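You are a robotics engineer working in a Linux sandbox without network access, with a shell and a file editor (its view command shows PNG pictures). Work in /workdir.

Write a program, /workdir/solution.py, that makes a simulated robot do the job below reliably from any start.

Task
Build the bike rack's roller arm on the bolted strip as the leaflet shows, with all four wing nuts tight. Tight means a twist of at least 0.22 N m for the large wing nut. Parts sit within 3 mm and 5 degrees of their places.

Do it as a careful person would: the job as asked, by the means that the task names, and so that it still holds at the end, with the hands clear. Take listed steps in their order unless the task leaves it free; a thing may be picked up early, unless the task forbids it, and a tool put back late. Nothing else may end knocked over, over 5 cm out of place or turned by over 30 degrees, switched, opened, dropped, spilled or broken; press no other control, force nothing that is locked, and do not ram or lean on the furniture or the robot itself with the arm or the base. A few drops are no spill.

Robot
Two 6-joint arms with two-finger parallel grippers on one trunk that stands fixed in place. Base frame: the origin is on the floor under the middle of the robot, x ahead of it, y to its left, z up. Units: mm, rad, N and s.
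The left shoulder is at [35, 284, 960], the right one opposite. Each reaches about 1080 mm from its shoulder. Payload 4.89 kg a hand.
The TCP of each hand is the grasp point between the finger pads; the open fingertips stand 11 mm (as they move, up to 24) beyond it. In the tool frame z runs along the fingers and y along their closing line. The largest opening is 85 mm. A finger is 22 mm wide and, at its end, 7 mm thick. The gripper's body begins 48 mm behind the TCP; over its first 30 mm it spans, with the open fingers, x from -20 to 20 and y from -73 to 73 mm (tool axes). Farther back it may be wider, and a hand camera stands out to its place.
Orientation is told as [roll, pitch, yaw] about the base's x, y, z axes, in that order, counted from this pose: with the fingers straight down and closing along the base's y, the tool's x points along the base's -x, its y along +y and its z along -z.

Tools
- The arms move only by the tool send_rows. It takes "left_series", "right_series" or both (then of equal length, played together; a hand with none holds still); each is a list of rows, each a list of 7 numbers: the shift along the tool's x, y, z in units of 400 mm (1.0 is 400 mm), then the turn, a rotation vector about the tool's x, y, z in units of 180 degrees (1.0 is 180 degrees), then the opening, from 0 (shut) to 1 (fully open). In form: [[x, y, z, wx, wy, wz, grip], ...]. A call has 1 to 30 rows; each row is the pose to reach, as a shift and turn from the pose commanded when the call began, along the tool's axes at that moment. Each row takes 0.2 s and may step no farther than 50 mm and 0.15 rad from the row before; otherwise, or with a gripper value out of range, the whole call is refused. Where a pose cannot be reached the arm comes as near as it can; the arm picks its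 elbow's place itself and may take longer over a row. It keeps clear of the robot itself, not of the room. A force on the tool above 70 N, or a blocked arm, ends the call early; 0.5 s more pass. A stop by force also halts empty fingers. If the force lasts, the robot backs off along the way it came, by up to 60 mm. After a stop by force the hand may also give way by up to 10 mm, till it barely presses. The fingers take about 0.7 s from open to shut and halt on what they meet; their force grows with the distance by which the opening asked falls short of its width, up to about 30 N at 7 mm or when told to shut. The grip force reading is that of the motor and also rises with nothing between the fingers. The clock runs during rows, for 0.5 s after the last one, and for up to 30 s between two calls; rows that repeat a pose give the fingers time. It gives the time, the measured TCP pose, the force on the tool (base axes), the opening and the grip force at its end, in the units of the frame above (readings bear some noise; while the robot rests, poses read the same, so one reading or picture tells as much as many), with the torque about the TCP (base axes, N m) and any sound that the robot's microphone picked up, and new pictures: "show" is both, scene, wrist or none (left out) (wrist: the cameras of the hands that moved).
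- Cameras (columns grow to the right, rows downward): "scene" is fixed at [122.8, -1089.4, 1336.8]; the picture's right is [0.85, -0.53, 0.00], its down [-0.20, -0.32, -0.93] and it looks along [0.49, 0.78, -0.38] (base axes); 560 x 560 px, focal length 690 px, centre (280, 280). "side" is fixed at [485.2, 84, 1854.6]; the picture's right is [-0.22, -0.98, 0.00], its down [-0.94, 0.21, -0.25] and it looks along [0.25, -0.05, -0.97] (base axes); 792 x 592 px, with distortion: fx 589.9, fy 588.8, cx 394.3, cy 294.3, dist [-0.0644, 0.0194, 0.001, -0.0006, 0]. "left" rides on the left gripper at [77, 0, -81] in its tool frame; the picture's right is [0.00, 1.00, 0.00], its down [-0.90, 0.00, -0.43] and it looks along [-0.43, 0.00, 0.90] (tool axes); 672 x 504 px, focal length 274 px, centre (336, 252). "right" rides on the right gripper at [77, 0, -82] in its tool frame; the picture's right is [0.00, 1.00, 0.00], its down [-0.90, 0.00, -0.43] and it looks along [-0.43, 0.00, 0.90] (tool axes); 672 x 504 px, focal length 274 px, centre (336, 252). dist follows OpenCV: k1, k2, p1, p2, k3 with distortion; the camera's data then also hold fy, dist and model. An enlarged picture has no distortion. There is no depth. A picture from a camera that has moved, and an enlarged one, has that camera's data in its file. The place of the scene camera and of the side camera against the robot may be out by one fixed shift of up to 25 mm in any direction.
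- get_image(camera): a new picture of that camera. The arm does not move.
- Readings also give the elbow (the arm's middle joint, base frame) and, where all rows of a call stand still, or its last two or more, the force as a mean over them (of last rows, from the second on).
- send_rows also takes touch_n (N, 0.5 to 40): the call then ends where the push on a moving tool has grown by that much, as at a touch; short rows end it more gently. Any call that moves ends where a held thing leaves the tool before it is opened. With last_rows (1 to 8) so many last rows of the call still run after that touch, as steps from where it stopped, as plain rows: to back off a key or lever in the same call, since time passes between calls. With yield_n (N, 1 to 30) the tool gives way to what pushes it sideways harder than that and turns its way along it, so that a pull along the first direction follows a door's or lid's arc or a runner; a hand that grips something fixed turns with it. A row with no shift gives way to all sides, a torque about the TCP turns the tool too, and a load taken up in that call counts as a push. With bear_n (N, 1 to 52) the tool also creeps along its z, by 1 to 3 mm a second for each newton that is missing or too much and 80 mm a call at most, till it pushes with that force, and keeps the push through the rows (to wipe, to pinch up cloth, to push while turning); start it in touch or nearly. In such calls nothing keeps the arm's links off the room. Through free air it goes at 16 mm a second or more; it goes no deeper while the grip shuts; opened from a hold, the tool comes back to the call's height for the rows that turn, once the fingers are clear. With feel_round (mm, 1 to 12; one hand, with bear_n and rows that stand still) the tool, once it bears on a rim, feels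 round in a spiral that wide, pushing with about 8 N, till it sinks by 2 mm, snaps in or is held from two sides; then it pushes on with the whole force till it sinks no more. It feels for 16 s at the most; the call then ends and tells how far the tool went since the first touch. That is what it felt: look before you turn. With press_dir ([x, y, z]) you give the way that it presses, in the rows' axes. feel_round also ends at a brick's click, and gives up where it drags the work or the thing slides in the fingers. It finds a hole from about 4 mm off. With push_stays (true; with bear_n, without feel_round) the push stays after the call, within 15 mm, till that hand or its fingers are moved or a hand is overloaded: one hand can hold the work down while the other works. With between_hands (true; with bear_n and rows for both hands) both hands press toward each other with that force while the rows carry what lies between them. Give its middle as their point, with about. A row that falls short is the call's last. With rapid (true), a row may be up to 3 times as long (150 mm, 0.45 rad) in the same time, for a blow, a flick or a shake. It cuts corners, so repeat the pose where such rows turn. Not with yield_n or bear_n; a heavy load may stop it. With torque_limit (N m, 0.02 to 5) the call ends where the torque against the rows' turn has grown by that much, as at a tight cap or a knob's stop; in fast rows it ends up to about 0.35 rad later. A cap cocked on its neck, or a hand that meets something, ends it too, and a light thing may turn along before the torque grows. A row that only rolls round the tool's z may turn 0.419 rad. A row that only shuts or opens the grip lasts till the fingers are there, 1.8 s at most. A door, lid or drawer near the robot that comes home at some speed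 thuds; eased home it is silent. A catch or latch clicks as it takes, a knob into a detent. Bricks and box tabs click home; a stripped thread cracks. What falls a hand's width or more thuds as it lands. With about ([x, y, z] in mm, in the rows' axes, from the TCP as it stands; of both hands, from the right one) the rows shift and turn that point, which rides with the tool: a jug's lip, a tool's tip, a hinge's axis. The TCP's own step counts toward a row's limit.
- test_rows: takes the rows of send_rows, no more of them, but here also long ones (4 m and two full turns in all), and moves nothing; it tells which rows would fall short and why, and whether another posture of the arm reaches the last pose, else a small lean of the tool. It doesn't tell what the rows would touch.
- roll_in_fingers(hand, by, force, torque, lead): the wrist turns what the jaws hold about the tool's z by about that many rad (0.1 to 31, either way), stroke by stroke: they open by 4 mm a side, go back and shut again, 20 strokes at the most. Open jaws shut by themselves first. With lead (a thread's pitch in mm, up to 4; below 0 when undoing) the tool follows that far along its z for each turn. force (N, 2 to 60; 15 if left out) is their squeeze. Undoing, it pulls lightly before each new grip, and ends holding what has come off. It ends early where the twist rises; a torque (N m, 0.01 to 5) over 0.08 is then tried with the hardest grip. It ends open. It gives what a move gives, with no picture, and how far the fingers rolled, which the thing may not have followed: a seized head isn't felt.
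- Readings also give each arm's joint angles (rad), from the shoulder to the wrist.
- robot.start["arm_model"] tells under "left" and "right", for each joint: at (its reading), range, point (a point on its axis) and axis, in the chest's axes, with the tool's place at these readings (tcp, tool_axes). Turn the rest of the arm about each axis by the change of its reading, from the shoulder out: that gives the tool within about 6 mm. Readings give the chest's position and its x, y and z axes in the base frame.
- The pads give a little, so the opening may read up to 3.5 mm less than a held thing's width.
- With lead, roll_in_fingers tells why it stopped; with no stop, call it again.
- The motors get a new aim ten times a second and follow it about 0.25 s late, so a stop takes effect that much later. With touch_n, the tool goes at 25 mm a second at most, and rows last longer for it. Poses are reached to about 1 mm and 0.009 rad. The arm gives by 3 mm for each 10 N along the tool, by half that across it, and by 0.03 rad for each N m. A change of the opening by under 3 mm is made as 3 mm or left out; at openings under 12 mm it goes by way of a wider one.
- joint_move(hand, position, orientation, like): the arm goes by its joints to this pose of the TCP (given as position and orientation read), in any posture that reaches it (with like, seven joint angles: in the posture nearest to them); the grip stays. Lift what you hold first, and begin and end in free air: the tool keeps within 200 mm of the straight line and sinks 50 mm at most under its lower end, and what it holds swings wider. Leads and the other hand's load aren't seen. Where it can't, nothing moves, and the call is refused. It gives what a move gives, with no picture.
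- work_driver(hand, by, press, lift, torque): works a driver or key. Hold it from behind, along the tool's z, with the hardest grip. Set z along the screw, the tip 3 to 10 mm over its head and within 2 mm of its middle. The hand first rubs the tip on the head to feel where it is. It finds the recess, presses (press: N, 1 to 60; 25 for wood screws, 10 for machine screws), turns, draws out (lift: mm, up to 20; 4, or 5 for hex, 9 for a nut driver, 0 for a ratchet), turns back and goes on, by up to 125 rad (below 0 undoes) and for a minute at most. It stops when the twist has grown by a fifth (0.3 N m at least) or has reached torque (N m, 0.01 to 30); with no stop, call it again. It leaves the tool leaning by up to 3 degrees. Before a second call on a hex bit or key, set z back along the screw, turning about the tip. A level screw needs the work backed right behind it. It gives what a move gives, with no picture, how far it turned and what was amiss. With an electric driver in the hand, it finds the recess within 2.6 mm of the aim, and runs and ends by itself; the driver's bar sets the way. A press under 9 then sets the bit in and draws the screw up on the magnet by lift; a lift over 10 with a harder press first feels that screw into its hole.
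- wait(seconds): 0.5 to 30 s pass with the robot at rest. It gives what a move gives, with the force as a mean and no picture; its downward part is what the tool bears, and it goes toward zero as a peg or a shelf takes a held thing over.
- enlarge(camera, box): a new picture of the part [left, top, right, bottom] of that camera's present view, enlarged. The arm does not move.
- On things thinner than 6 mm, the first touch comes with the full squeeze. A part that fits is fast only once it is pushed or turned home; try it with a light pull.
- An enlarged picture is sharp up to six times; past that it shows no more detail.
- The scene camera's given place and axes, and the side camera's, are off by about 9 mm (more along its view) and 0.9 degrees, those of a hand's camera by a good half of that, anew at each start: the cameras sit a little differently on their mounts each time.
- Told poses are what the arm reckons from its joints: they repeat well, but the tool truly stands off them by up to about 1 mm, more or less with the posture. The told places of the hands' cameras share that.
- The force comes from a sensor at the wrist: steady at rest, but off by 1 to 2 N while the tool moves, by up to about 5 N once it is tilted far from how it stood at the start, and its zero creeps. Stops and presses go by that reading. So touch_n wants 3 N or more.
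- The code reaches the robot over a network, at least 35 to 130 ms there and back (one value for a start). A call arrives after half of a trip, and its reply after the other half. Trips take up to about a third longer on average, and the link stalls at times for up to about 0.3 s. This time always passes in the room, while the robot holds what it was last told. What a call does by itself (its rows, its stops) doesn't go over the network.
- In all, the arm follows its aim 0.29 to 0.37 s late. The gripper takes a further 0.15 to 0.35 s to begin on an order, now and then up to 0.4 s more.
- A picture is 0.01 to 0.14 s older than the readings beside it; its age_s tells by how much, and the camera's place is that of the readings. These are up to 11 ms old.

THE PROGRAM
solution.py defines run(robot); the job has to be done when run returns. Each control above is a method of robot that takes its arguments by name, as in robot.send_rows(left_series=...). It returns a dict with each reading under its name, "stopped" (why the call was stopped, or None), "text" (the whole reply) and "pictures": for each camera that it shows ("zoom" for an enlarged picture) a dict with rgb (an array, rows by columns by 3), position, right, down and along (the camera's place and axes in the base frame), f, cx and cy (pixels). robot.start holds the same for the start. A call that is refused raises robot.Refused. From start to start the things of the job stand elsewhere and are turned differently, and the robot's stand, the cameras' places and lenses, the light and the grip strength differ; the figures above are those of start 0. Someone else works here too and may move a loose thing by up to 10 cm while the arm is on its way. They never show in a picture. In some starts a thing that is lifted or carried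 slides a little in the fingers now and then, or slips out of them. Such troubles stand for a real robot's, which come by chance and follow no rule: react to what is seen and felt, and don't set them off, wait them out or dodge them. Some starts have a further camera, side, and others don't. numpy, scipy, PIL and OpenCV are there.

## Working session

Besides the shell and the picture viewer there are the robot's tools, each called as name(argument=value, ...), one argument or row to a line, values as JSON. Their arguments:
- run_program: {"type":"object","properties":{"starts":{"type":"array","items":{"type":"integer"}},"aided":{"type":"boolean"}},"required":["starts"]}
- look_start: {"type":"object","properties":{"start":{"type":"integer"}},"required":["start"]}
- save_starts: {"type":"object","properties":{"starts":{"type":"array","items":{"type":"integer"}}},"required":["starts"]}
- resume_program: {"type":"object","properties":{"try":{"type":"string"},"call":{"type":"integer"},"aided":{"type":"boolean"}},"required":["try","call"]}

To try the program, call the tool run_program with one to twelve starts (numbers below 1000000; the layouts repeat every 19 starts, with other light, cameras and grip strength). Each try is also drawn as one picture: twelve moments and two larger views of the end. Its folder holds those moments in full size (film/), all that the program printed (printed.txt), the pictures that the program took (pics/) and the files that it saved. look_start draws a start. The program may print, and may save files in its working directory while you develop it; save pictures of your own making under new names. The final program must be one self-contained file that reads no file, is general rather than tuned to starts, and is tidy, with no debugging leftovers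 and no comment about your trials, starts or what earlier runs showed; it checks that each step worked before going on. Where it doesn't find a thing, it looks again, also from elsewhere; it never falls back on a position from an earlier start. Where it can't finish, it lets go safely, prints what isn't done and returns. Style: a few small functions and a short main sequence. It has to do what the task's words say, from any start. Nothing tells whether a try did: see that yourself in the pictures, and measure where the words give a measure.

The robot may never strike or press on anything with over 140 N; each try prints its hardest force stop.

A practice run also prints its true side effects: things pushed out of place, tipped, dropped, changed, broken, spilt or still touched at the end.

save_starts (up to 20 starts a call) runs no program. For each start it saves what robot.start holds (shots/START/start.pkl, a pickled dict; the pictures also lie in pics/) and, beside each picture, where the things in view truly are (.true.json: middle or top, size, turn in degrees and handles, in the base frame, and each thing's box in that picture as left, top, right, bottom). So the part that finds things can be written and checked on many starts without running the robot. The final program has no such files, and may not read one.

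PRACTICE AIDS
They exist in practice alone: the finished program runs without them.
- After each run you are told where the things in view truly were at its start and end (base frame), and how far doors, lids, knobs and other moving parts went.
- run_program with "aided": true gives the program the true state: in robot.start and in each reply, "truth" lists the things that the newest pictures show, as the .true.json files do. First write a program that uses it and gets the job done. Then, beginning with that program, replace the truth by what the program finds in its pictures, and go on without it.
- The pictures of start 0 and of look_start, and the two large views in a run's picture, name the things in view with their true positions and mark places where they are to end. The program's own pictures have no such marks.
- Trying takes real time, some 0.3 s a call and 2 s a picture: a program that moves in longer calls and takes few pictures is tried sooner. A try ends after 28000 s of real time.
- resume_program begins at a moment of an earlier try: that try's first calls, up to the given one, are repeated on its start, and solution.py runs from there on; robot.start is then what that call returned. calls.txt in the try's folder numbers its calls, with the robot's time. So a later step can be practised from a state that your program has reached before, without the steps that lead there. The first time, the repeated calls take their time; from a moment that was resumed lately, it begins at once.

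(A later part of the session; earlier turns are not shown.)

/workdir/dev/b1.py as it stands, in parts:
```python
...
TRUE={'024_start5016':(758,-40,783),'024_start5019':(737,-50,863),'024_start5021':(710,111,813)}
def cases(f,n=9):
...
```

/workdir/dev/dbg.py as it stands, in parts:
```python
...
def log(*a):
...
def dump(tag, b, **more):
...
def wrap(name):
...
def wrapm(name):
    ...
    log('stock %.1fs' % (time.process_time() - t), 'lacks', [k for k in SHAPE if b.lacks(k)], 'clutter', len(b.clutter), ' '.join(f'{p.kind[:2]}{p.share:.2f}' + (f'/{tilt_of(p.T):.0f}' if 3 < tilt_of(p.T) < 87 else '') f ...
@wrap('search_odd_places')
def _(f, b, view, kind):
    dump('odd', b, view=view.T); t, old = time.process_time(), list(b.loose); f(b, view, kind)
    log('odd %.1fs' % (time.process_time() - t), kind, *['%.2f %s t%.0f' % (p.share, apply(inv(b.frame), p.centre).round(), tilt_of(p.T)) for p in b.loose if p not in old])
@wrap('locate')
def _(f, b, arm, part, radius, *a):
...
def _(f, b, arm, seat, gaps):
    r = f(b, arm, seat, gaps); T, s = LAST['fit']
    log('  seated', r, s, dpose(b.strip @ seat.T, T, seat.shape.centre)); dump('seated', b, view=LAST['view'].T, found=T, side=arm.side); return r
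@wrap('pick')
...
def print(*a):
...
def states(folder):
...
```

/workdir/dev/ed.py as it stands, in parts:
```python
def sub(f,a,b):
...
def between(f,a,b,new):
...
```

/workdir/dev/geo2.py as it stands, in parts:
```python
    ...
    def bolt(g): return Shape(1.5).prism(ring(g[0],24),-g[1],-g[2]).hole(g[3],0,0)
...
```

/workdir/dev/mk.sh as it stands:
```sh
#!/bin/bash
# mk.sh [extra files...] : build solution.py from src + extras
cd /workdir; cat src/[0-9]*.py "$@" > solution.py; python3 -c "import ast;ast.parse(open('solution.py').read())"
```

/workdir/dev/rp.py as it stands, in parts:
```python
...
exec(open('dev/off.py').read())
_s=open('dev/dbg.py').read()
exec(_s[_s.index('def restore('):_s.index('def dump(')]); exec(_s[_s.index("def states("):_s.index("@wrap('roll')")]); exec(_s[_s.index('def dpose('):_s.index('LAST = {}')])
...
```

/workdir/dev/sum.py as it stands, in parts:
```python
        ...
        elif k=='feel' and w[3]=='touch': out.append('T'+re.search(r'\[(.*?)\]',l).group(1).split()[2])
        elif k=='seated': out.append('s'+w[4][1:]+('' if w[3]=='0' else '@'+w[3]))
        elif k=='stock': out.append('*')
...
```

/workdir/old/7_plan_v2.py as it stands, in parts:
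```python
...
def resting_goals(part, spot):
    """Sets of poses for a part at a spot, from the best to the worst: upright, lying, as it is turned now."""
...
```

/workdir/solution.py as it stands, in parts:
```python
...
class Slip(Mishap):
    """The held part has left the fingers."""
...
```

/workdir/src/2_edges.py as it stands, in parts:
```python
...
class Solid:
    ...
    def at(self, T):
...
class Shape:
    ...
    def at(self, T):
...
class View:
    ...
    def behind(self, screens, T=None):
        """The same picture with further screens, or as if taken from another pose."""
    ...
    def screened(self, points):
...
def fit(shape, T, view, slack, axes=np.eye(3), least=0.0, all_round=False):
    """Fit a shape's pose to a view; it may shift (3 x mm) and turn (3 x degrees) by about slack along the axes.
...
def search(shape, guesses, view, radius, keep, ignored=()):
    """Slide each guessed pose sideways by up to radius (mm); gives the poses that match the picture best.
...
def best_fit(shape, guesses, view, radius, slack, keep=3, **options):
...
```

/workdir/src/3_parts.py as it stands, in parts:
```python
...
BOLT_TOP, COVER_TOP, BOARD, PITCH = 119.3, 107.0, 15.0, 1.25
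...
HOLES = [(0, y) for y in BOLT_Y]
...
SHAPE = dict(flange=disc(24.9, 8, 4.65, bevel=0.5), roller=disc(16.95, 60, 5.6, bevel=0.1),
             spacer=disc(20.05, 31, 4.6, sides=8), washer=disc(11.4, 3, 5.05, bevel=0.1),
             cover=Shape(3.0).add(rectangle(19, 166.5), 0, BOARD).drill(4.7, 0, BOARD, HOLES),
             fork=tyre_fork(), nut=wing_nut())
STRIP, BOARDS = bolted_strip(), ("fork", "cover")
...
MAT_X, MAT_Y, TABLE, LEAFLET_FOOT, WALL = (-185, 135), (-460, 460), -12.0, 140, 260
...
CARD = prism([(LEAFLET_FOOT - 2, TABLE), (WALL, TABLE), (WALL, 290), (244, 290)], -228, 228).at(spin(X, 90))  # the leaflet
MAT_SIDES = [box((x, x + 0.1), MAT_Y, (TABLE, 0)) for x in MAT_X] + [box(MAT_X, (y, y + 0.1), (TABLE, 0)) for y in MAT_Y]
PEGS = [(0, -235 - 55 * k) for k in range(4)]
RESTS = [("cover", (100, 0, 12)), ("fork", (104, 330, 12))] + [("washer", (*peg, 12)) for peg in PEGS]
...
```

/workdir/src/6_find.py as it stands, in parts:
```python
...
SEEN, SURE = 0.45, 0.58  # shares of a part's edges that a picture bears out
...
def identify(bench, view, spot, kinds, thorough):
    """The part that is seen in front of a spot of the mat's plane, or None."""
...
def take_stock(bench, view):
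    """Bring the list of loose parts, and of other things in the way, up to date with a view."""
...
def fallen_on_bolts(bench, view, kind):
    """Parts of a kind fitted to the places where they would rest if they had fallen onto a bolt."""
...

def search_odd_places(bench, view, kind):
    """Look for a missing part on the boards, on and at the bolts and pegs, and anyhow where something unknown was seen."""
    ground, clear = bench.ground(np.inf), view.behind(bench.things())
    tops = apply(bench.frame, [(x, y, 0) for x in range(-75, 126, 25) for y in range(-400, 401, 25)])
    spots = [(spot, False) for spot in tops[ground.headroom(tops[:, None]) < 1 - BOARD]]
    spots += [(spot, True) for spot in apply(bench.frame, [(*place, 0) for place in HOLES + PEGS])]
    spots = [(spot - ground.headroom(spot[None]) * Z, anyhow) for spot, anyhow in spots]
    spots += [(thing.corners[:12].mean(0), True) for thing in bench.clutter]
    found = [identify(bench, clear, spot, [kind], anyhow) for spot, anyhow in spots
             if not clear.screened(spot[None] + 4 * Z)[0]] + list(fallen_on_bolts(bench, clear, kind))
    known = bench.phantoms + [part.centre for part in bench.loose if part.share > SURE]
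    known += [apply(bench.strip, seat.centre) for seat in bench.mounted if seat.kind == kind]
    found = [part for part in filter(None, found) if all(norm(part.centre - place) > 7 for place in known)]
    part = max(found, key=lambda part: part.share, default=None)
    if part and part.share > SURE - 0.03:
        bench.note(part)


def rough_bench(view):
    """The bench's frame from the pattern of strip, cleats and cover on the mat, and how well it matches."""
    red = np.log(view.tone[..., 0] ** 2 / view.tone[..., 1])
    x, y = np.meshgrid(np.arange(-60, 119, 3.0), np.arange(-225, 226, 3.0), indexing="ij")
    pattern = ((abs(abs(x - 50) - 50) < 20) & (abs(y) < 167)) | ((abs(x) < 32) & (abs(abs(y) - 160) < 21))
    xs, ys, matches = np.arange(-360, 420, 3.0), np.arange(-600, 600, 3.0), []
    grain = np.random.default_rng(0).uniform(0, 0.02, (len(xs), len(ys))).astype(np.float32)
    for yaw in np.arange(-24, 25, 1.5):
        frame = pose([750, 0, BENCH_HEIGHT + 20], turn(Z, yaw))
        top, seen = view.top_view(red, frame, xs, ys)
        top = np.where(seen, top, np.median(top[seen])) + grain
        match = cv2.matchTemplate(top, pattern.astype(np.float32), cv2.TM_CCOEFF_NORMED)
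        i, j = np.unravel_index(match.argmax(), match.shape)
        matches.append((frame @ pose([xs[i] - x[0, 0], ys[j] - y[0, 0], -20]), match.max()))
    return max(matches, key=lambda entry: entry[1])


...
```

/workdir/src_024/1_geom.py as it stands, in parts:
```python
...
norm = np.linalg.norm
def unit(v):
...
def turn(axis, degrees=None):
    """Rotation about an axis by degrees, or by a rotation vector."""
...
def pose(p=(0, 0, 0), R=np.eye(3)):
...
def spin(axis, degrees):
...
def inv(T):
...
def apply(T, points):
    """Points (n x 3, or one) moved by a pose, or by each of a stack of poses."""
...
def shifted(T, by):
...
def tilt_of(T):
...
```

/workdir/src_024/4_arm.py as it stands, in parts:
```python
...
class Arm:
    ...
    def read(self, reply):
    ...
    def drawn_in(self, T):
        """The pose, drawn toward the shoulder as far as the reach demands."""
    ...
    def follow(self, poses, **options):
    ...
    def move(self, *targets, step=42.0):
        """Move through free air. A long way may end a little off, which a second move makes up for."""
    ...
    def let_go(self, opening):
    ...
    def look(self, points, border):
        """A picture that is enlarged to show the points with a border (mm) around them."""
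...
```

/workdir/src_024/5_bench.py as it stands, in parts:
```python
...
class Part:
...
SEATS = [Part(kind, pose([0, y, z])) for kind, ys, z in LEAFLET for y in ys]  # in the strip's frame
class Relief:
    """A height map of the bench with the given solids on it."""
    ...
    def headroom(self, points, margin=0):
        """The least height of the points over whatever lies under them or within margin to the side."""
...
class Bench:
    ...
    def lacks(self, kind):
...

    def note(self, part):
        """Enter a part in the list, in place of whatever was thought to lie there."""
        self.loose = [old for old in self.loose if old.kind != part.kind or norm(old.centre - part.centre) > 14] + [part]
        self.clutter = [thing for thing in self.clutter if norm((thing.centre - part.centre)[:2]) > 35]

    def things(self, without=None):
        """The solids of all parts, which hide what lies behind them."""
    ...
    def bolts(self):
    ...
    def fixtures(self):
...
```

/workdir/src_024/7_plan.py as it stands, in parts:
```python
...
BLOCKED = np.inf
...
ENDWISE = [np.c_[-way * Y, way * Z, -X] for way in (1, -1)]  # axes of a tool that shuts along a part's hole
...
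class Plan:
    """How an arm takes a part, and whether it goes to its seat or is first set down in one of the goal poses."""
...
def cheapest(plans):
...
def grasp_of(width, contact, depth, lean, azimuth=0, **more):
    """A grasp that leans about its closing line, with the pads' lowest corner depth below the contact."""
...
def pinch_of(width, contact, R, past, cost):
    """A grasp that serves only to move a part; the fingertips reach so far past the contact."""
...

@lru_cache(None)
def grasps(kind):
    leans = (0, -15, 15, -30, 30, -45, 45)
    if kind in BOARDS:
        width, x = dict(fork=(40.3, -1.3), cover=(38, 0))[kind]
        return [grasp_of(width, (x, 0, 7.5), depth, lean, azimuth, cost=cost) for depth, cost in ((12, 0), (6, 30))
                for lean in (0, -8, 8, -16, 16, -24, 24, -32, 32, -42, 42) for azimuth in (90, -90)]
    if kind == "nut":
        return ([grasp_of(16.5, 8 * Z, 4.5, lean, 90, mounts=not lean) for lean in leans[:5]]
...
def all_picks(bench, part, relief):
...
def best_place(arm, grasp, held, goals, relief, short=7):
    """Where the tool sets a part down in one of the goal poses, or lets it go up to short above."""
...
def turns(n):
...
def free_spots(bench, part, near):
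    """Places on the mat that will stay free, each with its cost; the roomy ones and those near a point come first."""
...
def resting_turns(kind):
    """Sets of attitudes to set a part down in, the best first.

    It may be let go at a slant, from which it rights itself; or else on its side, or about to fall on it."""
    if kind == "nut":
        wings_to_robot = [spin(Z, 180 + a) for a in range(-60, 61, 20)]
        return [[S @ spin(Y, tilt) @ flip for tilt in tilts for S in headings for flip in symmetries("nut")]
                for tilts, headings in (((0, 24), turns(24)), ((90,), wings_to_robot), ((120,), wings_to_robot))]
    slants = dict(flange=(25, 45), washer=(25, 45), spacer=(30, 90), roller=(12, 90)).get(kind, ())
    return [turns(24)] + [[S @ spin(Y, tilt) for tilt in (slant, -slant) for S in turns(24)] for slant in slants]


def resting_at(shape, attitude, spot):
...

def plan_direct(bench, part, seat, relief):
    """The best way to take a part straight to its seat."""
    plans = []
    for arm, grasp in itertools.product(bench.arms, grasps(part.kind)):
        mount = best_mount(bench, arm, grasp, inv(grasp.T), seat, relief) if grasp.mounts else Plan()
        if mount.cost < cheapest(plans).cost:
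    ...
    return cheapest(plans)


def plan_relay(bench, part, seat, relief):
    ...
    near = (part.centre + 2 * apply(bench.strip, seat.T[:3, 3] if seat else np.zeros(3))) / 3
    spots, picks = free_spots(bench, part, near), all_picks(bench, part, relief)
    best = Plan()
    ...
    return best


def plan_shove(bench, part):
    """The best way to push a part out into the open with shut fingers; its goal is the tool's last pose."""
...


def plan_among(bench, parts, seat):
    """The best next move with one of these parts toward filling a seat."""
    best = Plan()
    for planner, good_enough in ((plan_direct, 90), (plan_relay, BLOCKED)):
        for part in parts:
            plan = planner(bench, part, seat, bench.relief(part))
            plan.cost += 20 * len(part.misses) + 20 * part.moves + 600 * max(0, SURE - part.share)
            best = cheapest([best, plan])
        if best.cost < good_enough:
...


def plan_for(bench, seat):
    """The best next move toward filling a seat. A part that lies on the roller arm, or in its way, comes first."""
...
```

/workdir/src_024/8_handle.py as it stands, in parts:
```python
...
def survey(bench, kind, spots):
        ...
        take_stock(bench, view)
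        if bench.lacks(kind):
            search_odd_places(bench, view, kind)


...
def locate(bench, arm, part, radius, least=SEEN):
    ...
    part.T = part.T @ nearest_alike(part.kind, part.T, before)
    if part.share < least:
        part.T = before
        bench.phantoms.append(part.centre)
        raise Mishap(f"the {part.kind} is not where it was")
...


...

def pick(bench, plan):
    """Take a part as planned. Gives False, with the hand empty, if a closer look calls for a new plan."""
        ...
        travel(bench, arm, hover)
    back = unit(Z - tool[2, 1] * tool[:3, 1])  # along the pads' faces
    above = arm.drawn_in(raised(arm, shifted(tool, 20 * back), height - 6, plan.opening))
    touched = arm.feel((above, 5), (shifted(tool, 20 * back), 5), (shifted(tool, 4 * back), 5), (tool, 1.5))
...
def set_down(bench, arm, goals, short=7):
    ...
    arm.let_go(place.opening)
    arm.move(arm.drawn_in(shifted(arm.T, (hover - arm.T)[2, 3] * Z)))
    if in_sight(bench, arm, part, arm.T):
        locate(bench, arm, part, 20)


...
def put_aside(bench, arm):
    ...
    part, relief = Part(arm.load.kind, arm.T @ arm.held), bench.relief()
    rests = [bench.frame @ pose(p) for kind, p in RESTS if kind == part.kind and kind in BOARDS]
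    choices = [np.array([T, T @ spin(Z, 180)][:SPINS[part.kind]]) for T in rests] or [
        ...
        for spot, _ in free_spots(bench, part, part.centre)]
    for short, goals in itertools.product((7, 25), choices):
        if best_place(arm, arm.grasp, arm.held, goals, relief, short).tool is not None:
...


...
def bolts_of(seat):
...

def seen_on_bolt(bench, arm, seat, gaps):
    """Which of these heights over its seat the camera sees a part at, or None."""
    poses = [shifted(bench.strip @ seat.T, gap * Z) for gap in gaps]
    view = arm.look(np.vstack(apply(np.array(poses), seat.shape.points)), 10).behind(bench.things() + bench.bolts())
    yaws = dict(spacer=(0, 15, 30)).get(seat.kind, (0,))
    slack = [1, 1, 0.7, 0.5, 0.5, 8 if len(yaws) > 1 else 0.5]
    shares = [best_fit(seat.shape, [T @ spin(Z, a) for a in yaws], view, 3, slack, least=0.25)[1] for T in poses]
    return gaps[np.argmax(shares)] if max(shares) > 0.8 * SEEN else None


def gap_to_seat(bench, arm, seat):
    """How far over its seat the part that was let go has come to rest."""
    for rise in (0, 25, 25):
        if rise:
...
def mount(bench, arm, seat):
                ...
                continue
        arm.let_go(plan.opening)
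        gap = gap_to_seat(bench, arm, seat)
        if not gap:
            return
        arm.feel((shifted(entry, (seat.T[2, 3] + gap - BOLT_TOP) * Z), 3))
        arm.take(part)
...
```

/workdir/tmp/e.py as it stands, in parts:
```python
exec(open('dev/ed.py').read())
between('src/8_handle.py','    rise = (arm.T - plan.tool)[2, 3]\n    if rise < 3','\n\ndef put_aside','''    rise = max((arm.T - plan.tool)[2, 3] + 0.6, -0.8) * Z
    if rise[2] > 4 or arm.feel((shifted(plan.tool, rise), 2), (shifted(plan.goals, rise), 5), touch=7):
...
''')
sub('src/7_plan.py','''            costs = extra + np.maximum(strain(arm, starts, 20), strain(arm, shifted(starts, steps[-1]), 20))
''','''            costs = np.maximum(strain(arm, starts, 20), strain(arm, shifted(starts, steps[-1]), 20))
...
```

```bash
cd /workdir
cat dev/b1.py; cat dev/off.py | head -40
cat > /tmp/e1.py <<'E'
exec(open('dev/ed.py').read())
f='src/7_plan.py'
sub(f,'''@lru_cache(None)
def grasps(kind):
    leans = (0, -15, 15, -30, 30, -45, 45)
    if kind in BOARDS:
        width, x = dict(fork=(40.3, -1.3), cover=(38, 0))[kind]
        return [grasp_of(width, (x, 0, 7.5), depth, lean, azimuth, cost=cost) for depth, cost in ((12, 0), (6, 30))
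                for lean in (0, -8, 8, -16, 16, -24, 24, -32, 32, -42, 42) for azimuth in (90, -90)]
''','''def board_grasps(kind):
    """Grasps across a board near its middle; and, for one that has fallen, by its two faces or across a prong."""
    width, x, ys = dict(fork=(40.3, -1.3, [0]), cover=(38, 0, [0, 25, 50]))[kind]
    rims = dict(fork=[(11, 0, 0), (-10, 58, 90), (-77, 45, 180)], cover=[(11, 0, 0), (11, 70, 0)])[kind]
    return ([grasp_of(width, (x, y, 7.5), depth, lean, azimuth, cost=cost + 1.2 * y)
             for y in ys for depth, cost in ((12, 0), (6, 30))
             for lean in (0, -8, 8, -16, 16, -24, 24, -32, 32, -42, 42) for azimuth in (90, -90)]
            + [pinch_of(BOARD, (*rim, 7.5), turn(Z, azimuth + lean) @ R, 8, 20 + 0.4 * abs(rim[1]))
               for *rim, azimuth in rims for lean in (0, -25, 25, -50, 50) for R in ENDWISE]
            + [grasp_of(34.2, (-55, 45.6, 7.5), 6, lean, azimuth, cost=40, mounts=False)
               for lean in (0, -20, 20) for azimuth in (0, 180) if kind == "fork"])


@lru_cache(None)
def grasps(kind):
    leans = (0, -15, 15, -30, 30, -45, 45)
    if kind in BOARDS:
        return board_grasps(kind)
''')
sub(f,'''    slants = dict(flange=(25, 45), washer=(25, 45), spacer=(30, 90), roller=(12, 90)).get(kind, ())
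    return [turns(24)] + [[S @ spin(Y, tilt) for tilt in (slant, -slant) for S in turns(24)] for slant in slants]
''','''    slants = dict(spacer=(30, 90), roller=(12, 90)).get(kind, (25, 45))
    return [turns(24)] + [[S @ spin(axis, tilt) for axis in [Y] + [X] * (kind == "fork") for tilt in (slant, -slant)
                           for S in turns(24)] for slant in slants]
''')
sub(f,'''def plan_direct(bench''','''def resting_goals(bench, part, near, attitudes_there):
    """For each place with room, the poses of a part in these attitudes there, and the cost of the place.

    A board's own supports come first."""
    shape, relief, level = part.shape, bench.relief(part), pose(R=bench.frame[:3, :3])
    supports = [(apply(bench.frame, p + shape.centre * [1, 1, 0]), 0) for kind, p in RESTS[:2] if kind == part.kind]
    for spot, cost in supports + free_spots(bench, part, near):
        goals = np.array([resting_at(shape, level @ T, spot) for T in attitudes_there])
        roomy = relief.headroom(apply(goals, shape.points), 24 * (part.kind in BOARDS)) > -1
        if roomy.any():
            yield goals[roomy], cost


def plan_direct(bench''')
between(f,'''    spots, picks = free_spots(bench, part, near), all_picks(bench, part, relief)''','''def plan_shove''','''    picks, best = all_picks(bench, part, relief), Plan()
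    for rank, attitudes_there in enumerate(resting_turns(part.kind) if picks else ()):
        for goals, extra in resting_goals(bench, part, near, attitudes_there):
            extra += 50 + rank * (170 + 150 * part.moves)
            if seat and rank == 0:
                extra += plan_direct(bench, Part(part.kind, goals[0]), seat, relief).cost
            for pick in itertools.takewhile(lambda pick: pick.cost + extra < best.cost, picks):
                cost = pick.cost + extra + best_place(pick.arm, pick.grasp, inv(pick.grasp.T), goals, relief).cost
                best = cheapest([best, replace(pick, cost=cost, part=part, goals=goals)])
    return best


''')
sub(f,'''    """The best next move with one of these parts toward filling a seat."""
    best = Plan()
    for planner, good_enough in ((plan_direct, 90), (plan_relay, BLOCKED)):
        for part in parts:
            plan = planner(bench, part, seat, bench.relief(part))
            plan.cost += 20 * len(part.misses) + 20 * part.moves + 600 * max(0, SURE - part.share)
''','''    """The best next move toward filling a seat with one of these parts; the nearer ones are preferred."""
    best, parts = Plan(), sorted(parts, key=lambda part: norm(part.centre - apply(bench.strip, seat.centre)))
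    for planner, good_enough in ((plan_direct, 90), (plan_relay, BLOCKED)):
        for nearer, part in enumerate(parts):
            plan = planner(bench, part, seat, bench.relief(part))
            plan.cost += 6 * nearer + 20 * len(part.misses) + 20 * part.moves + 600 * max(0, SURE - part.share)
''')
f='src/8_handle.py'
between(f,'''    rests = [bench.frame @ pose(p) for kind''','''    for short, goals in itertools''','''    choices = [goals for attitudes_there in resting_turns(part.kind) + [turns(24) @ pose(R=part.T[:3, :3])]
               for goals, _ in resting_goals(bench, part, part.centre, attitudes_there)]
''')
sub(f,'''    back = unit(Z - tool[2, 1] * tool[:3, 1])  # along the pads' faces
''','''    back = way_up(tool)
''')
sub(f,'''def pick(bench, plan):''','''def way_up(tool):
    """The steepest direction along the pads' faces."""
    return unit(Z - tool[2, 1] * tool[:3, 1])


def pick(bench, plan):''')
sub(f,'''    arm.move(arm.drawn_in(shifted(arm.T, (hover - arm.T)[2, 3] * Z)))
''','''    arm.move(arm.drawn_in(shifted(arm.T, (hover - arm.T)[2, 3] * way_up(arm.T))))
''')
E
python3 /tmp/e1.py && bash dev/mk.sh && OMP_NUM_THREADS=1 timeout 500 python3 dev/p7.py 024_start105:228 024_start113:228
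```

```text
exec(open('dev/rp.py').read())
TRUE={'024_start5016':(758,-40,783),'024_start5019':(737,-50,863),'024_start5021':(710,111,813)}
def cases(f,n=9):
    S=states('runs/'+f)
    for st in [s for s in S if s['tag']=='odd' and SEATS[s['mounted']].kind in BOARDS][:n]:
        b=restore(st,None); arm=min(b.arms,key=lambda a:norm((a.T@a.eye-st['view'])[:3,3]))
        yield st['call'],b,wide('runs/'+f,st['call'],st['view'],arm),SEATS[len(b.mounted)].kind
if __name__=='__main__' and len(sys.argv)==1:
  for f in TRUE:
    for c,b,v,kind in cases(f,4):
        print(f,c,kind,apply(inv(b.frame),TRUE[f]).round(),'cam',apply(inv(b.frame),v.T[:3,3]).round(),'clutter',[apply(inv(b.frame),k.centre)[:2].round().astype(int).tolist() for k in b.clutter if apply(inv(b.frame),k.centre)[1]>-500])
# offline helpers
import glob, json, sys, os, pickle, time
for _f in sorted(glob.glob('/workdir/src/[0-9]*.py')): exec(compile(open(_f).read(),_f,'exec'))
np.set_printoptions(precision=2,suppress=True,linewidth=170)
def told_pose(p): return pose(p["position"], Rotation.from_matrix(np.c_[p["right"],p["down"],p["along"]]).as_matrix())
def heading(v): return np.degrees(np.arctan2(v[1], v[0]))
def load(f):
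    p=json.load(open(f[:-4]+'.json')); p['rgb']=cv2.imread(f)[:,:,::-1].copy(); return p
def draw(view,items,k=1,crop=None,solids=()):
    im=cv2.resize(view.rgb[:,:,::-1].clip(0,255).astype(np.uint8),None,fx=k,fy=k,interpolation=cv2.INTER_CUBIC); U=[]
    for s in solids:
        uv=(view.project(s.corners)+0.5)*k-0.5; n=len(uv)//2
        for a in (uv[:n],uv[n:]): cv2.polylines(im,[(a*16).astype(np.int32)],True,(255,255,0),1,cv2.LINE_AA,4)
    for s,T in items:
        _,uv,_,_=view.visible_edges(s,T); U.append(uv)
        for u in (uv+0.5)*k-0.5: cv2.circle(im,tuple((u*16).astype(int)),14,(255,0,255),-1,cv2.LINE_AA,4)
    if crop:
        U=np.vstack(U)*k
        if len(U)==0: U=np.array([[336*k,252*k]])
        c=(U.min(0)+U.max(0))/2; r=max((U.max(0)-U.min(0)).max()*0.65,30)
        im=cv2.resize(cv2.getRectSubPix(im,(int(2*r),int(2*r)),tuple(map(float,c))),(crop,crop),interpolation=cv2.INTER_AREA)
    return im
def sheet(ims,cols,out='tmp/s1.png'):
    ims=list(ims)
    while len(ims)%cols: ims.append(np.zeros_like(ims[0]))
    cv2.imwrite(out,np.vstack([np.hstack(ims[i:i+cols]) for i in range(0,len(ims),cols)]))
def label(im,t,y=14):
    cv2.putText(im,t,(3,y),0,0.45,(0,0,0),3); cv2.putText(im,t,(3,y),0,0.45,(0,255,255),1); return im
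COVER={0:(920,-15),1:(870,-165),2:(820,-165),3:(820,-65),4:(920,-15),5:(770,-65),6:(770,-65),7:(920,-15),8:(920,35),9:(820,-115),10:(970,-15),11:(870,-15),12:(870,-65),13:(820,-15),14:(920,-165),15:(820,-15),16:(920,-115),17:(920,-165),18:(870,-115)}
HAVE=[0,1,2,3,4,5,7,8,9,10,11,13,14,15,17,18]
def getlog(n): return pickle.load(open(glob.glob(f'/workdir/runs/01[01]_start{n}/log.pkl')[0],'rb'))
def tiles(log,side):
    P=[p for tag,s,T,p in log if tag=='tile' and s==side]
    a, b, c, d = (np.asarray(tile["rgb"], np.float32)[..., :3] + 1 for tile in P)
    top, bottom = (np.hstack([l, r * np.median(l[:, -2:] / r[:, :2], (0, 1))]) for l, r in ((a, b), (c, d)))
    return dict(P[0],rgb=np.vstack([top, bottom * np.median(top[-2:] / bottom[:2], (0, 1))]))
def truth(n):
    out=[]
    for f in glob.glob(f'/workdir/shots/{n}/pics/*.true.json'):
        for t in json.load(open(f))['things']:
024_start105:228 stock 226 frame [870. -14. 751.] seat cover clutter [[130, -639], [160, -594], [55, -564], [25, -594], [-113, -534], [127, -576], [82, -549], [-77, -546], [-14, -558], [-71, 60]]
   cover [100.8   0.6  17.9] axis [-0.01 -0.01  1.  ] share 0.91 0 picks [('r', 91, 38), ('l', 94, 38), ('r', 112, 38), ('l', 115, 38), ('l', 116, 38), ('r', 118, 38)] direct 152 relay 343 3.1s
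024_start113:228 fill 228 frame [ 768. -117.  752.] seat washer clutter [[151, -621], [55, -564], [166, -591], [124, -639], [-113, -534], [127, -576], [34, -588], [82, -549], [-80, -543], [-14, -558]]
   washer [  -0.1 -235.1   13.2] axis [0.01 0.   1.  ] share 0.90 0 picks [('r', 18, 24), ('r', 22, 24), ('r', 30, 24), ('r', 31, 24), ('r', 43, 24), ('r', 47, 24)] direct 20 relay 199 2.1s
   washer [  -0.1 -290.2   13.2] axis [ 0.01 -0.    1.  ] share 0.88 0 picks [('r', 16, 24), ('r', 21, 24), ('r', 27, 24), ('r', 30, 24), ('r', 41, 24), ('r', 46, 24)] direct 18 relay 198 2.0s
   washer [  -0.2 -345.3   13.2] axis [ 0. -0.  1.] share 0.84 0 picks [('r', 15, 24), ('r', 24, 24), ('r', 30, 24), ('r', 33, 24), ('r', 40, 24), ('r', 46, 24)] direct 18 relay 199 2.1s
   washer [  -0.2 -400.3   13.3] axis [ 0. -0.  1.] share 0.79 0 picks [('r', 16, 24), ('r', 21, 24), ('r', 27, 24), ('r', 30, 24), ('r', 40, 24), ('r', 46, 24)] direct 19 relay 201 2.0s
```

```bash
cd /workdir; cat > /tmp/e2.py <<'E'
exec(open('dev/ed.py').read())
f='src/8_handle.py'
sub(f,'''    arm.move(arm.drawn_in(shifted(arm.T, (hover - arm.T)[2, 3] * way_up(arm.T))))
''','''    clear = shifted(arm.T, 20 * way_up(arm.T))
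    arm.move(arm.drawn_in(clear), arm.drawn_in(shifted(clear, (hover - clear)[2, 3] * Z)))
''')
sub(f,'''        if bench.lacks(kind):
            search_odd_places(bench, view, kind)
''','''        if bench.lacks(kind) and (part := search_odd_places(bench, view, kind)):
            bench.note(part)
            take_stock(bench, view)
''')
sub(f,'''    if part.share < least:
        part.T = before
''','''    if part.share < least or bench.on_seat(part):
        part.T, part.share = before, min(part.share, least)
''')
between(f,'''def seen_on_bolt(''','''def gap_to_seat''','''def seen_on_bolt(bench, arm, seat, gaps):
    """Look for a part at these heights over its seat. Gives how high it is on its bolts, or None."""
    poses = [shifted(bench.strip @ seat.T, gap * Z) for gap in gaps]
    view = arm.look(np.vstack(apply(np.array(poses), seat.shape.points)), 10).behind(bench.things() + bench.bolts())
    yaws = dict(spacer=(0, 15, 30)).get(seat.kind, (0,))
    slack = [1, 1, 0.7, 0.5, 0.5, 8 if len(yaws) > 1 else 0.5]
    T, share = max((best_fit(seat.shape, [T @ spin(Z, a) for a in yaws], view, 3, slack, least=0.25) for T in poses),
                   key=lambda entry: entry[1])
    holes = apply(inv(bench.strip) @ T, [(0, y - seat.T[1, 3], 0) for y in bolts_of(seat)])
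    return holes[:, 2].max() - seat.T[2, 3] if share > 0.8 * SEEN else None


''')
sub(f,'''        arm.let_go(plan.opening)
        gap = gap_to_seat(bench, arm, seat)
        if not gap:
            return
''','''        if seat.kind == "cover":
            jiggle(arm)
        arm.let_go(plan.opening)
        gap = gap_to_seat(bench, arm, seat)
        if gap < 3:
            return
''')
sub(f,'''def seen_on_bolt(''','''def jiggle(arm):
    """Nudge a part to either side with the fingers ajar, so that no end of it stays on the shoulder of a bolt."""
    arm.let_go(arm.grasp.width + 4)
    arm.follow([arm.T @ pose(y * Y) for y in (2, 3.5, 3.5, 0, -2, -3.5, -3.5, 0)], touch_n=15)


def seen_on_bolt(''')
f='src/5_bench.py'
sub(f,'''    def note(self, part):''','''    def on_seat(self, part):
        """Whether what was taken for a loose part is in truth one that has been mounted."""
        return any(seat.kind == part.kind and norm(part.centre - apply(self.strip, seat.centre)) < 10 for seat in self.mounted)

    def note(self, part):''')
f='src/6_find.py'
between(f,'''def search_odd_places(''','''def rough_bench''','''@lru_cache(None)
def tumbles(kind):
    """The ways a board may be turned once it has fallen."""
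    if kind == "cover":
        return [turn(Z, a) @ turn(X, b) @ turn(Y, c) for a in range(-24, 25, 3) for b in (-16, 0, 16) for c in range(0, 180, 15)]
    return [turn(Z, a) @ turn(Y, tilt) @ turn(Z, b - a) for tilt in range(0, 91, 18)
            for a in np.linspace(0, 360, round(20 * np.sin(np.radians(tilt))) + 2)[1:] for b in range(0, 360, 10)]


def sharpened(shape, T, view, steps, ignored):
    """A rough pose made better by searching ever finer turns (degrees) and distances around it."""
    for spread in (1, 0.5, 0.25):
        centre = apply(T, shape.centre)
        near = [pose(centre + (view.T[:3, 3] - centre) * nearer * spread, turn(np.radians(steps) * k * spread)) @ pose(-centre) @ T
                for nearer in (-0.035, 0, 0.035) for k in itertools.product((-1, 0, 1), repeat=3)]
        T = (search(shape, near, view, 16 * spread, 1, ignored * (spread > 0.3)) + [T])[0]
    return T


def fallen_boards(bench, view, kind):
    """Fits of a board that leans or stands on edge: the fork amid the unknown things, the cover along the strip."""
    shape, eye, known = SHAPE[kind], view.T[:3, 3], bench.fixtures() + bench.things()
    relief, ignored = Relief(bench.frame, known), known + [solid.at(bench.frame) for solid in MAT_SIDES + [CARD]]
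    feet = [foot for foot in (thing.corners[:12].mean(0) for thing in bench.clutter)
            if norm((foot - eye)[:2]) < 330 and abs(apply(inv(bench.frame), foot)[1]) < MAT_Y[1]]
    if kind == "cover":
        spots, radius, steps, least = apply(bench.frame, [(35, 0, z) for z in (20, 65, 110)]), 85, (8, 9, 1.5), 0.9
    elif feet:
        foot = np.mean(feet, 0)
        spots, radius, steps, least = foot + np.outer((25, 60), eye - foot) / (eye - foot)[2], 60, (9, 9, 4), 0.6
    else:
        return
    guesses = [pose(spot, bench.frame[:3, :3] @ R) @ pose(-shape.centre) for R in tumbles(kind) for spot in spots]
    clear = view.behind(bench.things())
    for T in search(shape, guesses, view, radius, 24, ignored):
        T = sharpened(shape, T, clear, steps, ignored)
        part = Part(kind, *fit(shape, T, clear, [3, 3, 8, 6, 6, 3], least=least, all_round=True))
        rests = relief.headroom(part.points, -4) > -8 and relief.headroom(part.points, 6) < 8
        if rests and (kind == "fork" or part.share > 0.76):  # the cover's straight edges are easily mistaken
            yield part


def search_odd_places(bench, view, kind):
    """Look for a missing part on the boards, on and at the bolts and pegs, and anyhow where something unknown was seen."""
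    ground, clear = bench.ground(np.inf), view.behind(bench.things())
    tops = apply(bench.frame, [(x, y, 0) for x in range(-75, 126, 25) for y in range(-400, 401, 25)])
    spots = [(spot, False) for spot in tops[ground.headroom(tops[:, None]) < 1 - BOARD]]
    spots += [(spot, True) for spot in apply(bench.frame, [(*place, 0) for place in HOLES + PEGS])]
    spots = [(spot - ground.headroom(spot[None]) * Z, anyhow) for spot, anyhow in spots]
    spots += [(thing.corners[:12].mean(0), True) for thing in bench.clutter]
    found = [identify(bench, clear, spot, [kind], anyhow) for spot, anyhow in spots
             if not clear.screened(spot[None] + 4 * Z)[0]] + list(fallen_on_bolts(bench, clear, kind))
    found += fallen_boards(bench, view, kind) if kind in BOARDS else []
    known = bench.phantoms + [part.centre for part in bench.loose if part.share > SURE]
    found = [part for part in found if part and part.share > SURE - 0.03 and not bench.on_seat(part)
             and all(norm(part.centre - place) > 7 for place in known)]
    return max(found, key=lambda part: part.share, default=None)


''')
f='dev/dbg.py'
between(f,'''@wrap('search_odd_places')''','''@wrap('locate')''','''@wrap('search_odd_places')
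def _(f, b, view, kind):
    dump('odd', b, view=view.T); t = time.process_time(); p = f(b, view, kind)
    log('odd %.1fs' % (time.process_time() - t), kind, *['%.2f %s t%.0f' % (p.share, apply(inv(b.frame), p.centre).round(), tilt_of(p.T))] if p else []); return p
''')
sub(f,'''    log('  seated', r, s,''','''    log('  seated', 'None' if r is None else '%.1f' % r, s,''')
sub('dev/sum.py',"('' if w[3]=='0' else '@'+w[3])","('' if w[3]!='None' and abs(float(w[3]))<1.5 else '@'+w[3])")
E
python3 /tmp/e2.py && bash dev/mk.sh dev/dbg.py
cat > dev/b3.py <<'E'
import sys; _a=sys.argv; sys.argv=sys.argv+['x']
exec(open('dev/b1.py').read()); sys.argv=_a
for f in sys.argv[1:]:
  for c,b,v,kind in cases(f,4):
    t=time.time(); p=search_odd_places(b,v,kind); t1=time.time()-t
    if not p: print(f,c,'none %.0fs'%t1,flush=True); continue
    print(f,c,'%.0fs'%t1,'%.2f'%p.share,(p.centre-TRUE.get(f,0)).round(),'tilt %.0f'%tilt_of(p.T),flush=True)
    b.note(p); take_stock(b,v); seat=SEATS[len(b.mounted)]
    for q in b.loose:
      if q.kind==kind:
        t=time.time(); R=b.relief(q); P=all_picks(b,q,R); pl=plan_for(b,seat)
        print('    ',apply(inv(b.frame),q.centre).round(1),'axis',q.T[:3,2],'share %.2f'%q.share,'clutter',[apply(inv(b.frame),c.centre)[:2].round().astype(int).tolist() for c in b.clutter if abs(apply(inv(b.frame),c.centre)[1])<460],'picks',[(k.arm.side[0],round(k.cost),round(k.grasp.width)) for k in P[:6]],'plan %.0f'%pl.cost,pl.goals is not None and (apply(inv(b.frame),pl.goals[0][:3,3]).round(),round(tilt_of(pl.goals[0]))),'%.1fs'%(time.time()-t),flush=True)
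E
export OMP_NUM_THREADS=1; (timeout 550 python3 dev/b3.py 024_start5016 024_start5033 > tmp/b3a.txt 2>&1 &); timeout 550 python3 dev/b3.py 024_start5019 024_start5021; sleep 5; cat tmp/b3a.txt
```

```text
024_start5019 278 37s 0.87 [-1. -0.  0.] tilt 61
     [ 16.6  14.2 111.1] axis [0.87 0.   0.49] share 0.87 clutter [] picks [('l', 37, 15), ('l', 37, 15), ('r', 38, 15), ('r', 38, 15), ('l', 43, 15), ('l', 43, 15)] plan 418 (array([-125.,  173.,    8.]), 25) 6.1s
024_start5019 283 none 33s
024_start5019 289 none 31s
024_start5019 295 37s 0.80 [ 5. -0. -2.] tilt 52
     [ 22.   14.5 109.5] axis [0.78 0.   0.62] share 0.97 clutter [[109, -150]] picks [('l', 45, 15), ('l', 45, 15), ('r', 45, 15), ('r', 45, 15), ('r', 50, 15), ('r', 50, 15)] plan 72 False 0.8s
024_start5021 192 none 40s
024_start5021 197 none 33s
024_start5021 202 39s 0.67 [-1. -0.  0.] tilt 54
     [ 40.1 175.9  60.8] axis [0.69 0.42 0.59] share 0.68 clutter [] picks [('l', 59, 34), ('l', 60, 15), ('r', 63, 15), ('r', 64, 15), ('r', 65, 15), ('l', 67, 15)] plan 141 False 2.2s
024_start5021 207 38s 0.80 [-1. -0.  0.] tilt 54
     [ 39.9 175.7  60.4] axis [0.69 0.42 0.59] share 0.80 clutter [] picks [('l', 59, 34), ('l', 60, 15), ('r', 63, 15), ('r', 64, 15), ('r', 65, 15), ('l', 67, 15)] plan 141 False 2.2s
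024_start5016 164 43s 0.85 [ 0.  1. -0.] tilt 28
     [-61.5 -24.3  30.8] axis [-0.46 -0.    0.89] share 0.85 clutter [] picks [('r', 34, 40), ('l', 36, 40), ('r', 37, 40), ('r', 37, 40), ('l', 39, 40), ('l', 39, 40)] plan 43 False 0.7s
024_start5016 169 41s 0.85 [-0.  1.  0.] tilt 28
     [-61.9 -24.1  31. ] axis [-0.47 -0.01  0.88] share 0.85 clutter [] picks [('r', 34, 40), ('r', 35, 40), ('l', 36, 40), ('l', 37, 40), ('l', 37, 40), ('r', 37, 40)] plan 41 False 0.7s
024_start5016 175 43s 0.83 [-1.  1.  0.] tilt 28
     [-62.2 -24.5  31.1] axis [-0.47 -0.01  0.88] share 0.83 clutter [] picks [('r', 33, 40), ('r', 34, 40), ('l', 35, 40), ('l', 35, 40), ('l', 37, 40), ('r', 37, 40)] plan 39 False 0.7s
024_start5016 181 38s 0.88 [0. 1. 0.] tilt 28
     [-61.6 -24.4  31. ] axis [-0.47 -0.01  0.88] share 0.88 clutter [] picks [('r', 33, 40), ('r', 34, 40), ('l', 35, 40), ('l', 36, 40), ('l', 37, 40), ('r', 38, 40)] plan 39 False 0.7s
```

```bash
cd /workdir; cat > dev/s4.py <<'E'
exec(open('dev/rp.py').read())
from collections import defaultdict
G=defaultdict(list)
for f in sorted(glob.glob('runs/0[12][1-9]_start*')+glob.glob('runs/020_*')):
    if f[5:8]<'018' or not os.path.exists(f+'/states.pkl'): continue
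    for st in states(f):
        if st['tag']=='seated':
            seat=SEATS[st['mounted']]
            h=apply(inv(st['strip'])@st['found'],[(0,y-seat.T[1,3],0) for y in bolts_of(seat)])[:,2].max()-seat.T[2,3]
            G[seat.kind].append((round(h,1),f[5:],st['call']))
for k,v in G.items():
    v.sort(); print(k,len(v),'min',v[0][0],'median',v[len(v)//2][0],'top',v[-6:])
E
OMP_NUM_THREADS=1 timeout 500 python3 dev/s4.py
```

```text
flange 119 min -0.7 median 0.3 top [(np.float64(0.7), '021_start96', 49), (np.float64(0.7), '024_start113', 63), (np.float64(0.8), '021_start104', 49), (np.float64(0.8), '021_start99', 55), (np.float64(0.8), '024_start105', 58), (np.float64(0.8), '024_start5023', 31)]
roller 60 min -0.4 median 0.8 top [(np.float64(1.7), '024_start113', 80), (np.float64(1.7), '024_start5016', 84), (np.float64(1.8), '018_start10', 95), (np.float64(1.8), '021_start98', 93), (np.float64(1.8), '024_start109', 65), (np.float64(2.1), '021_start95', 85)]
spacer 108 min -0.8 median 0.0 top [(np.float64(0.6), '021_start95', 195), (np.float64(0.6), '024_start113', 214), (np.float64(0.7), '024_start113', 199), (np.float64(0.8), '018_start13', 141), (np.float64(0.8), '018_start13', 189), (np.float64(0.8), '018_start13', 204)]
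fork 26 min -0.3 median 0.4 top [(np.float64(0.6), '021_start97', 215), (np.float64(0.8), '018_start14', 181), (np.float64(0.8), '021_start98', 174), (np.float64(0.9), '018_start17', 174), (np.float64(1.0), '024_start108', 178), (np.float64(1.0), '024_start109', 166)]
cover 23 min -0.6 median -0.1 top [(np.float64(0.2), '021_start5146', 309), (np.float64(0.4), '018_start17', 218), (np.float64(0.4), '024_start113', 228), (np.float64(4.0), '018_start5', 244), (np.float64(4.3), '024_start109', 219), (np.float64(4.6), '024_start5017', 325)]
washer 84 min -1.5 median -0.2 top [(np.float64(0.1), '024_start113', 260), (np.float64(0.1), '024_start5025', 349), (np.float64(0.2), '024_start5017', 357), (np.float64(0.7), '021_start5141', 446), (np.float64(1.0), '024_start5017', 473), (np.float64(11.5), '024_start5017', 358)]
```

```bash
cd /workdir; cat > dev/x6.py <<'E'


# ================= board drop test (dev): starts >= 6000 drop the fork and the cover up to three times each
import re
_seed = int(re.search(r'start(\d+)', os.getcwd()).group(1)); RNG = np.random.default_rng(_seed); ARMED = [False]; LEFT = [0]
if _seed >= 6000:
    CAP = 1700
    @wrap('fill')
    def _(f, b, seat):
        if seat.kind == 'washer': raise KeyboardInterrupt('boards done')
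        LEFT[0] = 3 * (seat.kind in BOARDS)
        try: f(b, seat)
        except Mishap as e:
            log('PRINT FAILED', e); raise
    @wrap('pick')
    def _(f, b, plan):
        r = f(b, plan); ARMED[0] = False
        if r and LEFT[0] and plan.goals is None and plan.part.kind in BOARDS:
            LEFT[0] -= 1; ARMED[0] = RNG.uniform(3, 20)
        return r
    @wrapm('send')
    def _(f, arm, rows, **k):
        if ARMED[0] and arm.load and not k and len(rows) >= 3:
            if ARMED[0] >= len(rows) - 1: ARMED[0] = max(ARMED[0] - len(rows), 1)
            else:
                rows = np.array(rows, float); n = int(ARMED[0]); ARMED[0] = False
                rows[n:, 6] = min(85, arm.grasp.width + 10); lost, arm.load = arm.load, None
                f(arm, rows[:n + 4]); lost.T = arm.T @ arm.held
                log('PRINT DROP', lost.kind, apply(inv(BENCH.frame), lost.centre).round()); raise Slip('dropped')
        return f(arm, rows, **k)
E
grep -h cwd runs/024_start105/log.txt; bash dev/mk.sh dev/dbg.py dev/x6.py; rm -rf src_025; cp -r src src_025; python3 -m pyflakes solution.py 2>&1 | head
```

```text
   0    0.0 cwd /workdir/runs/024_start105 15:49:54
python3.13: No module named pyflakes
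```

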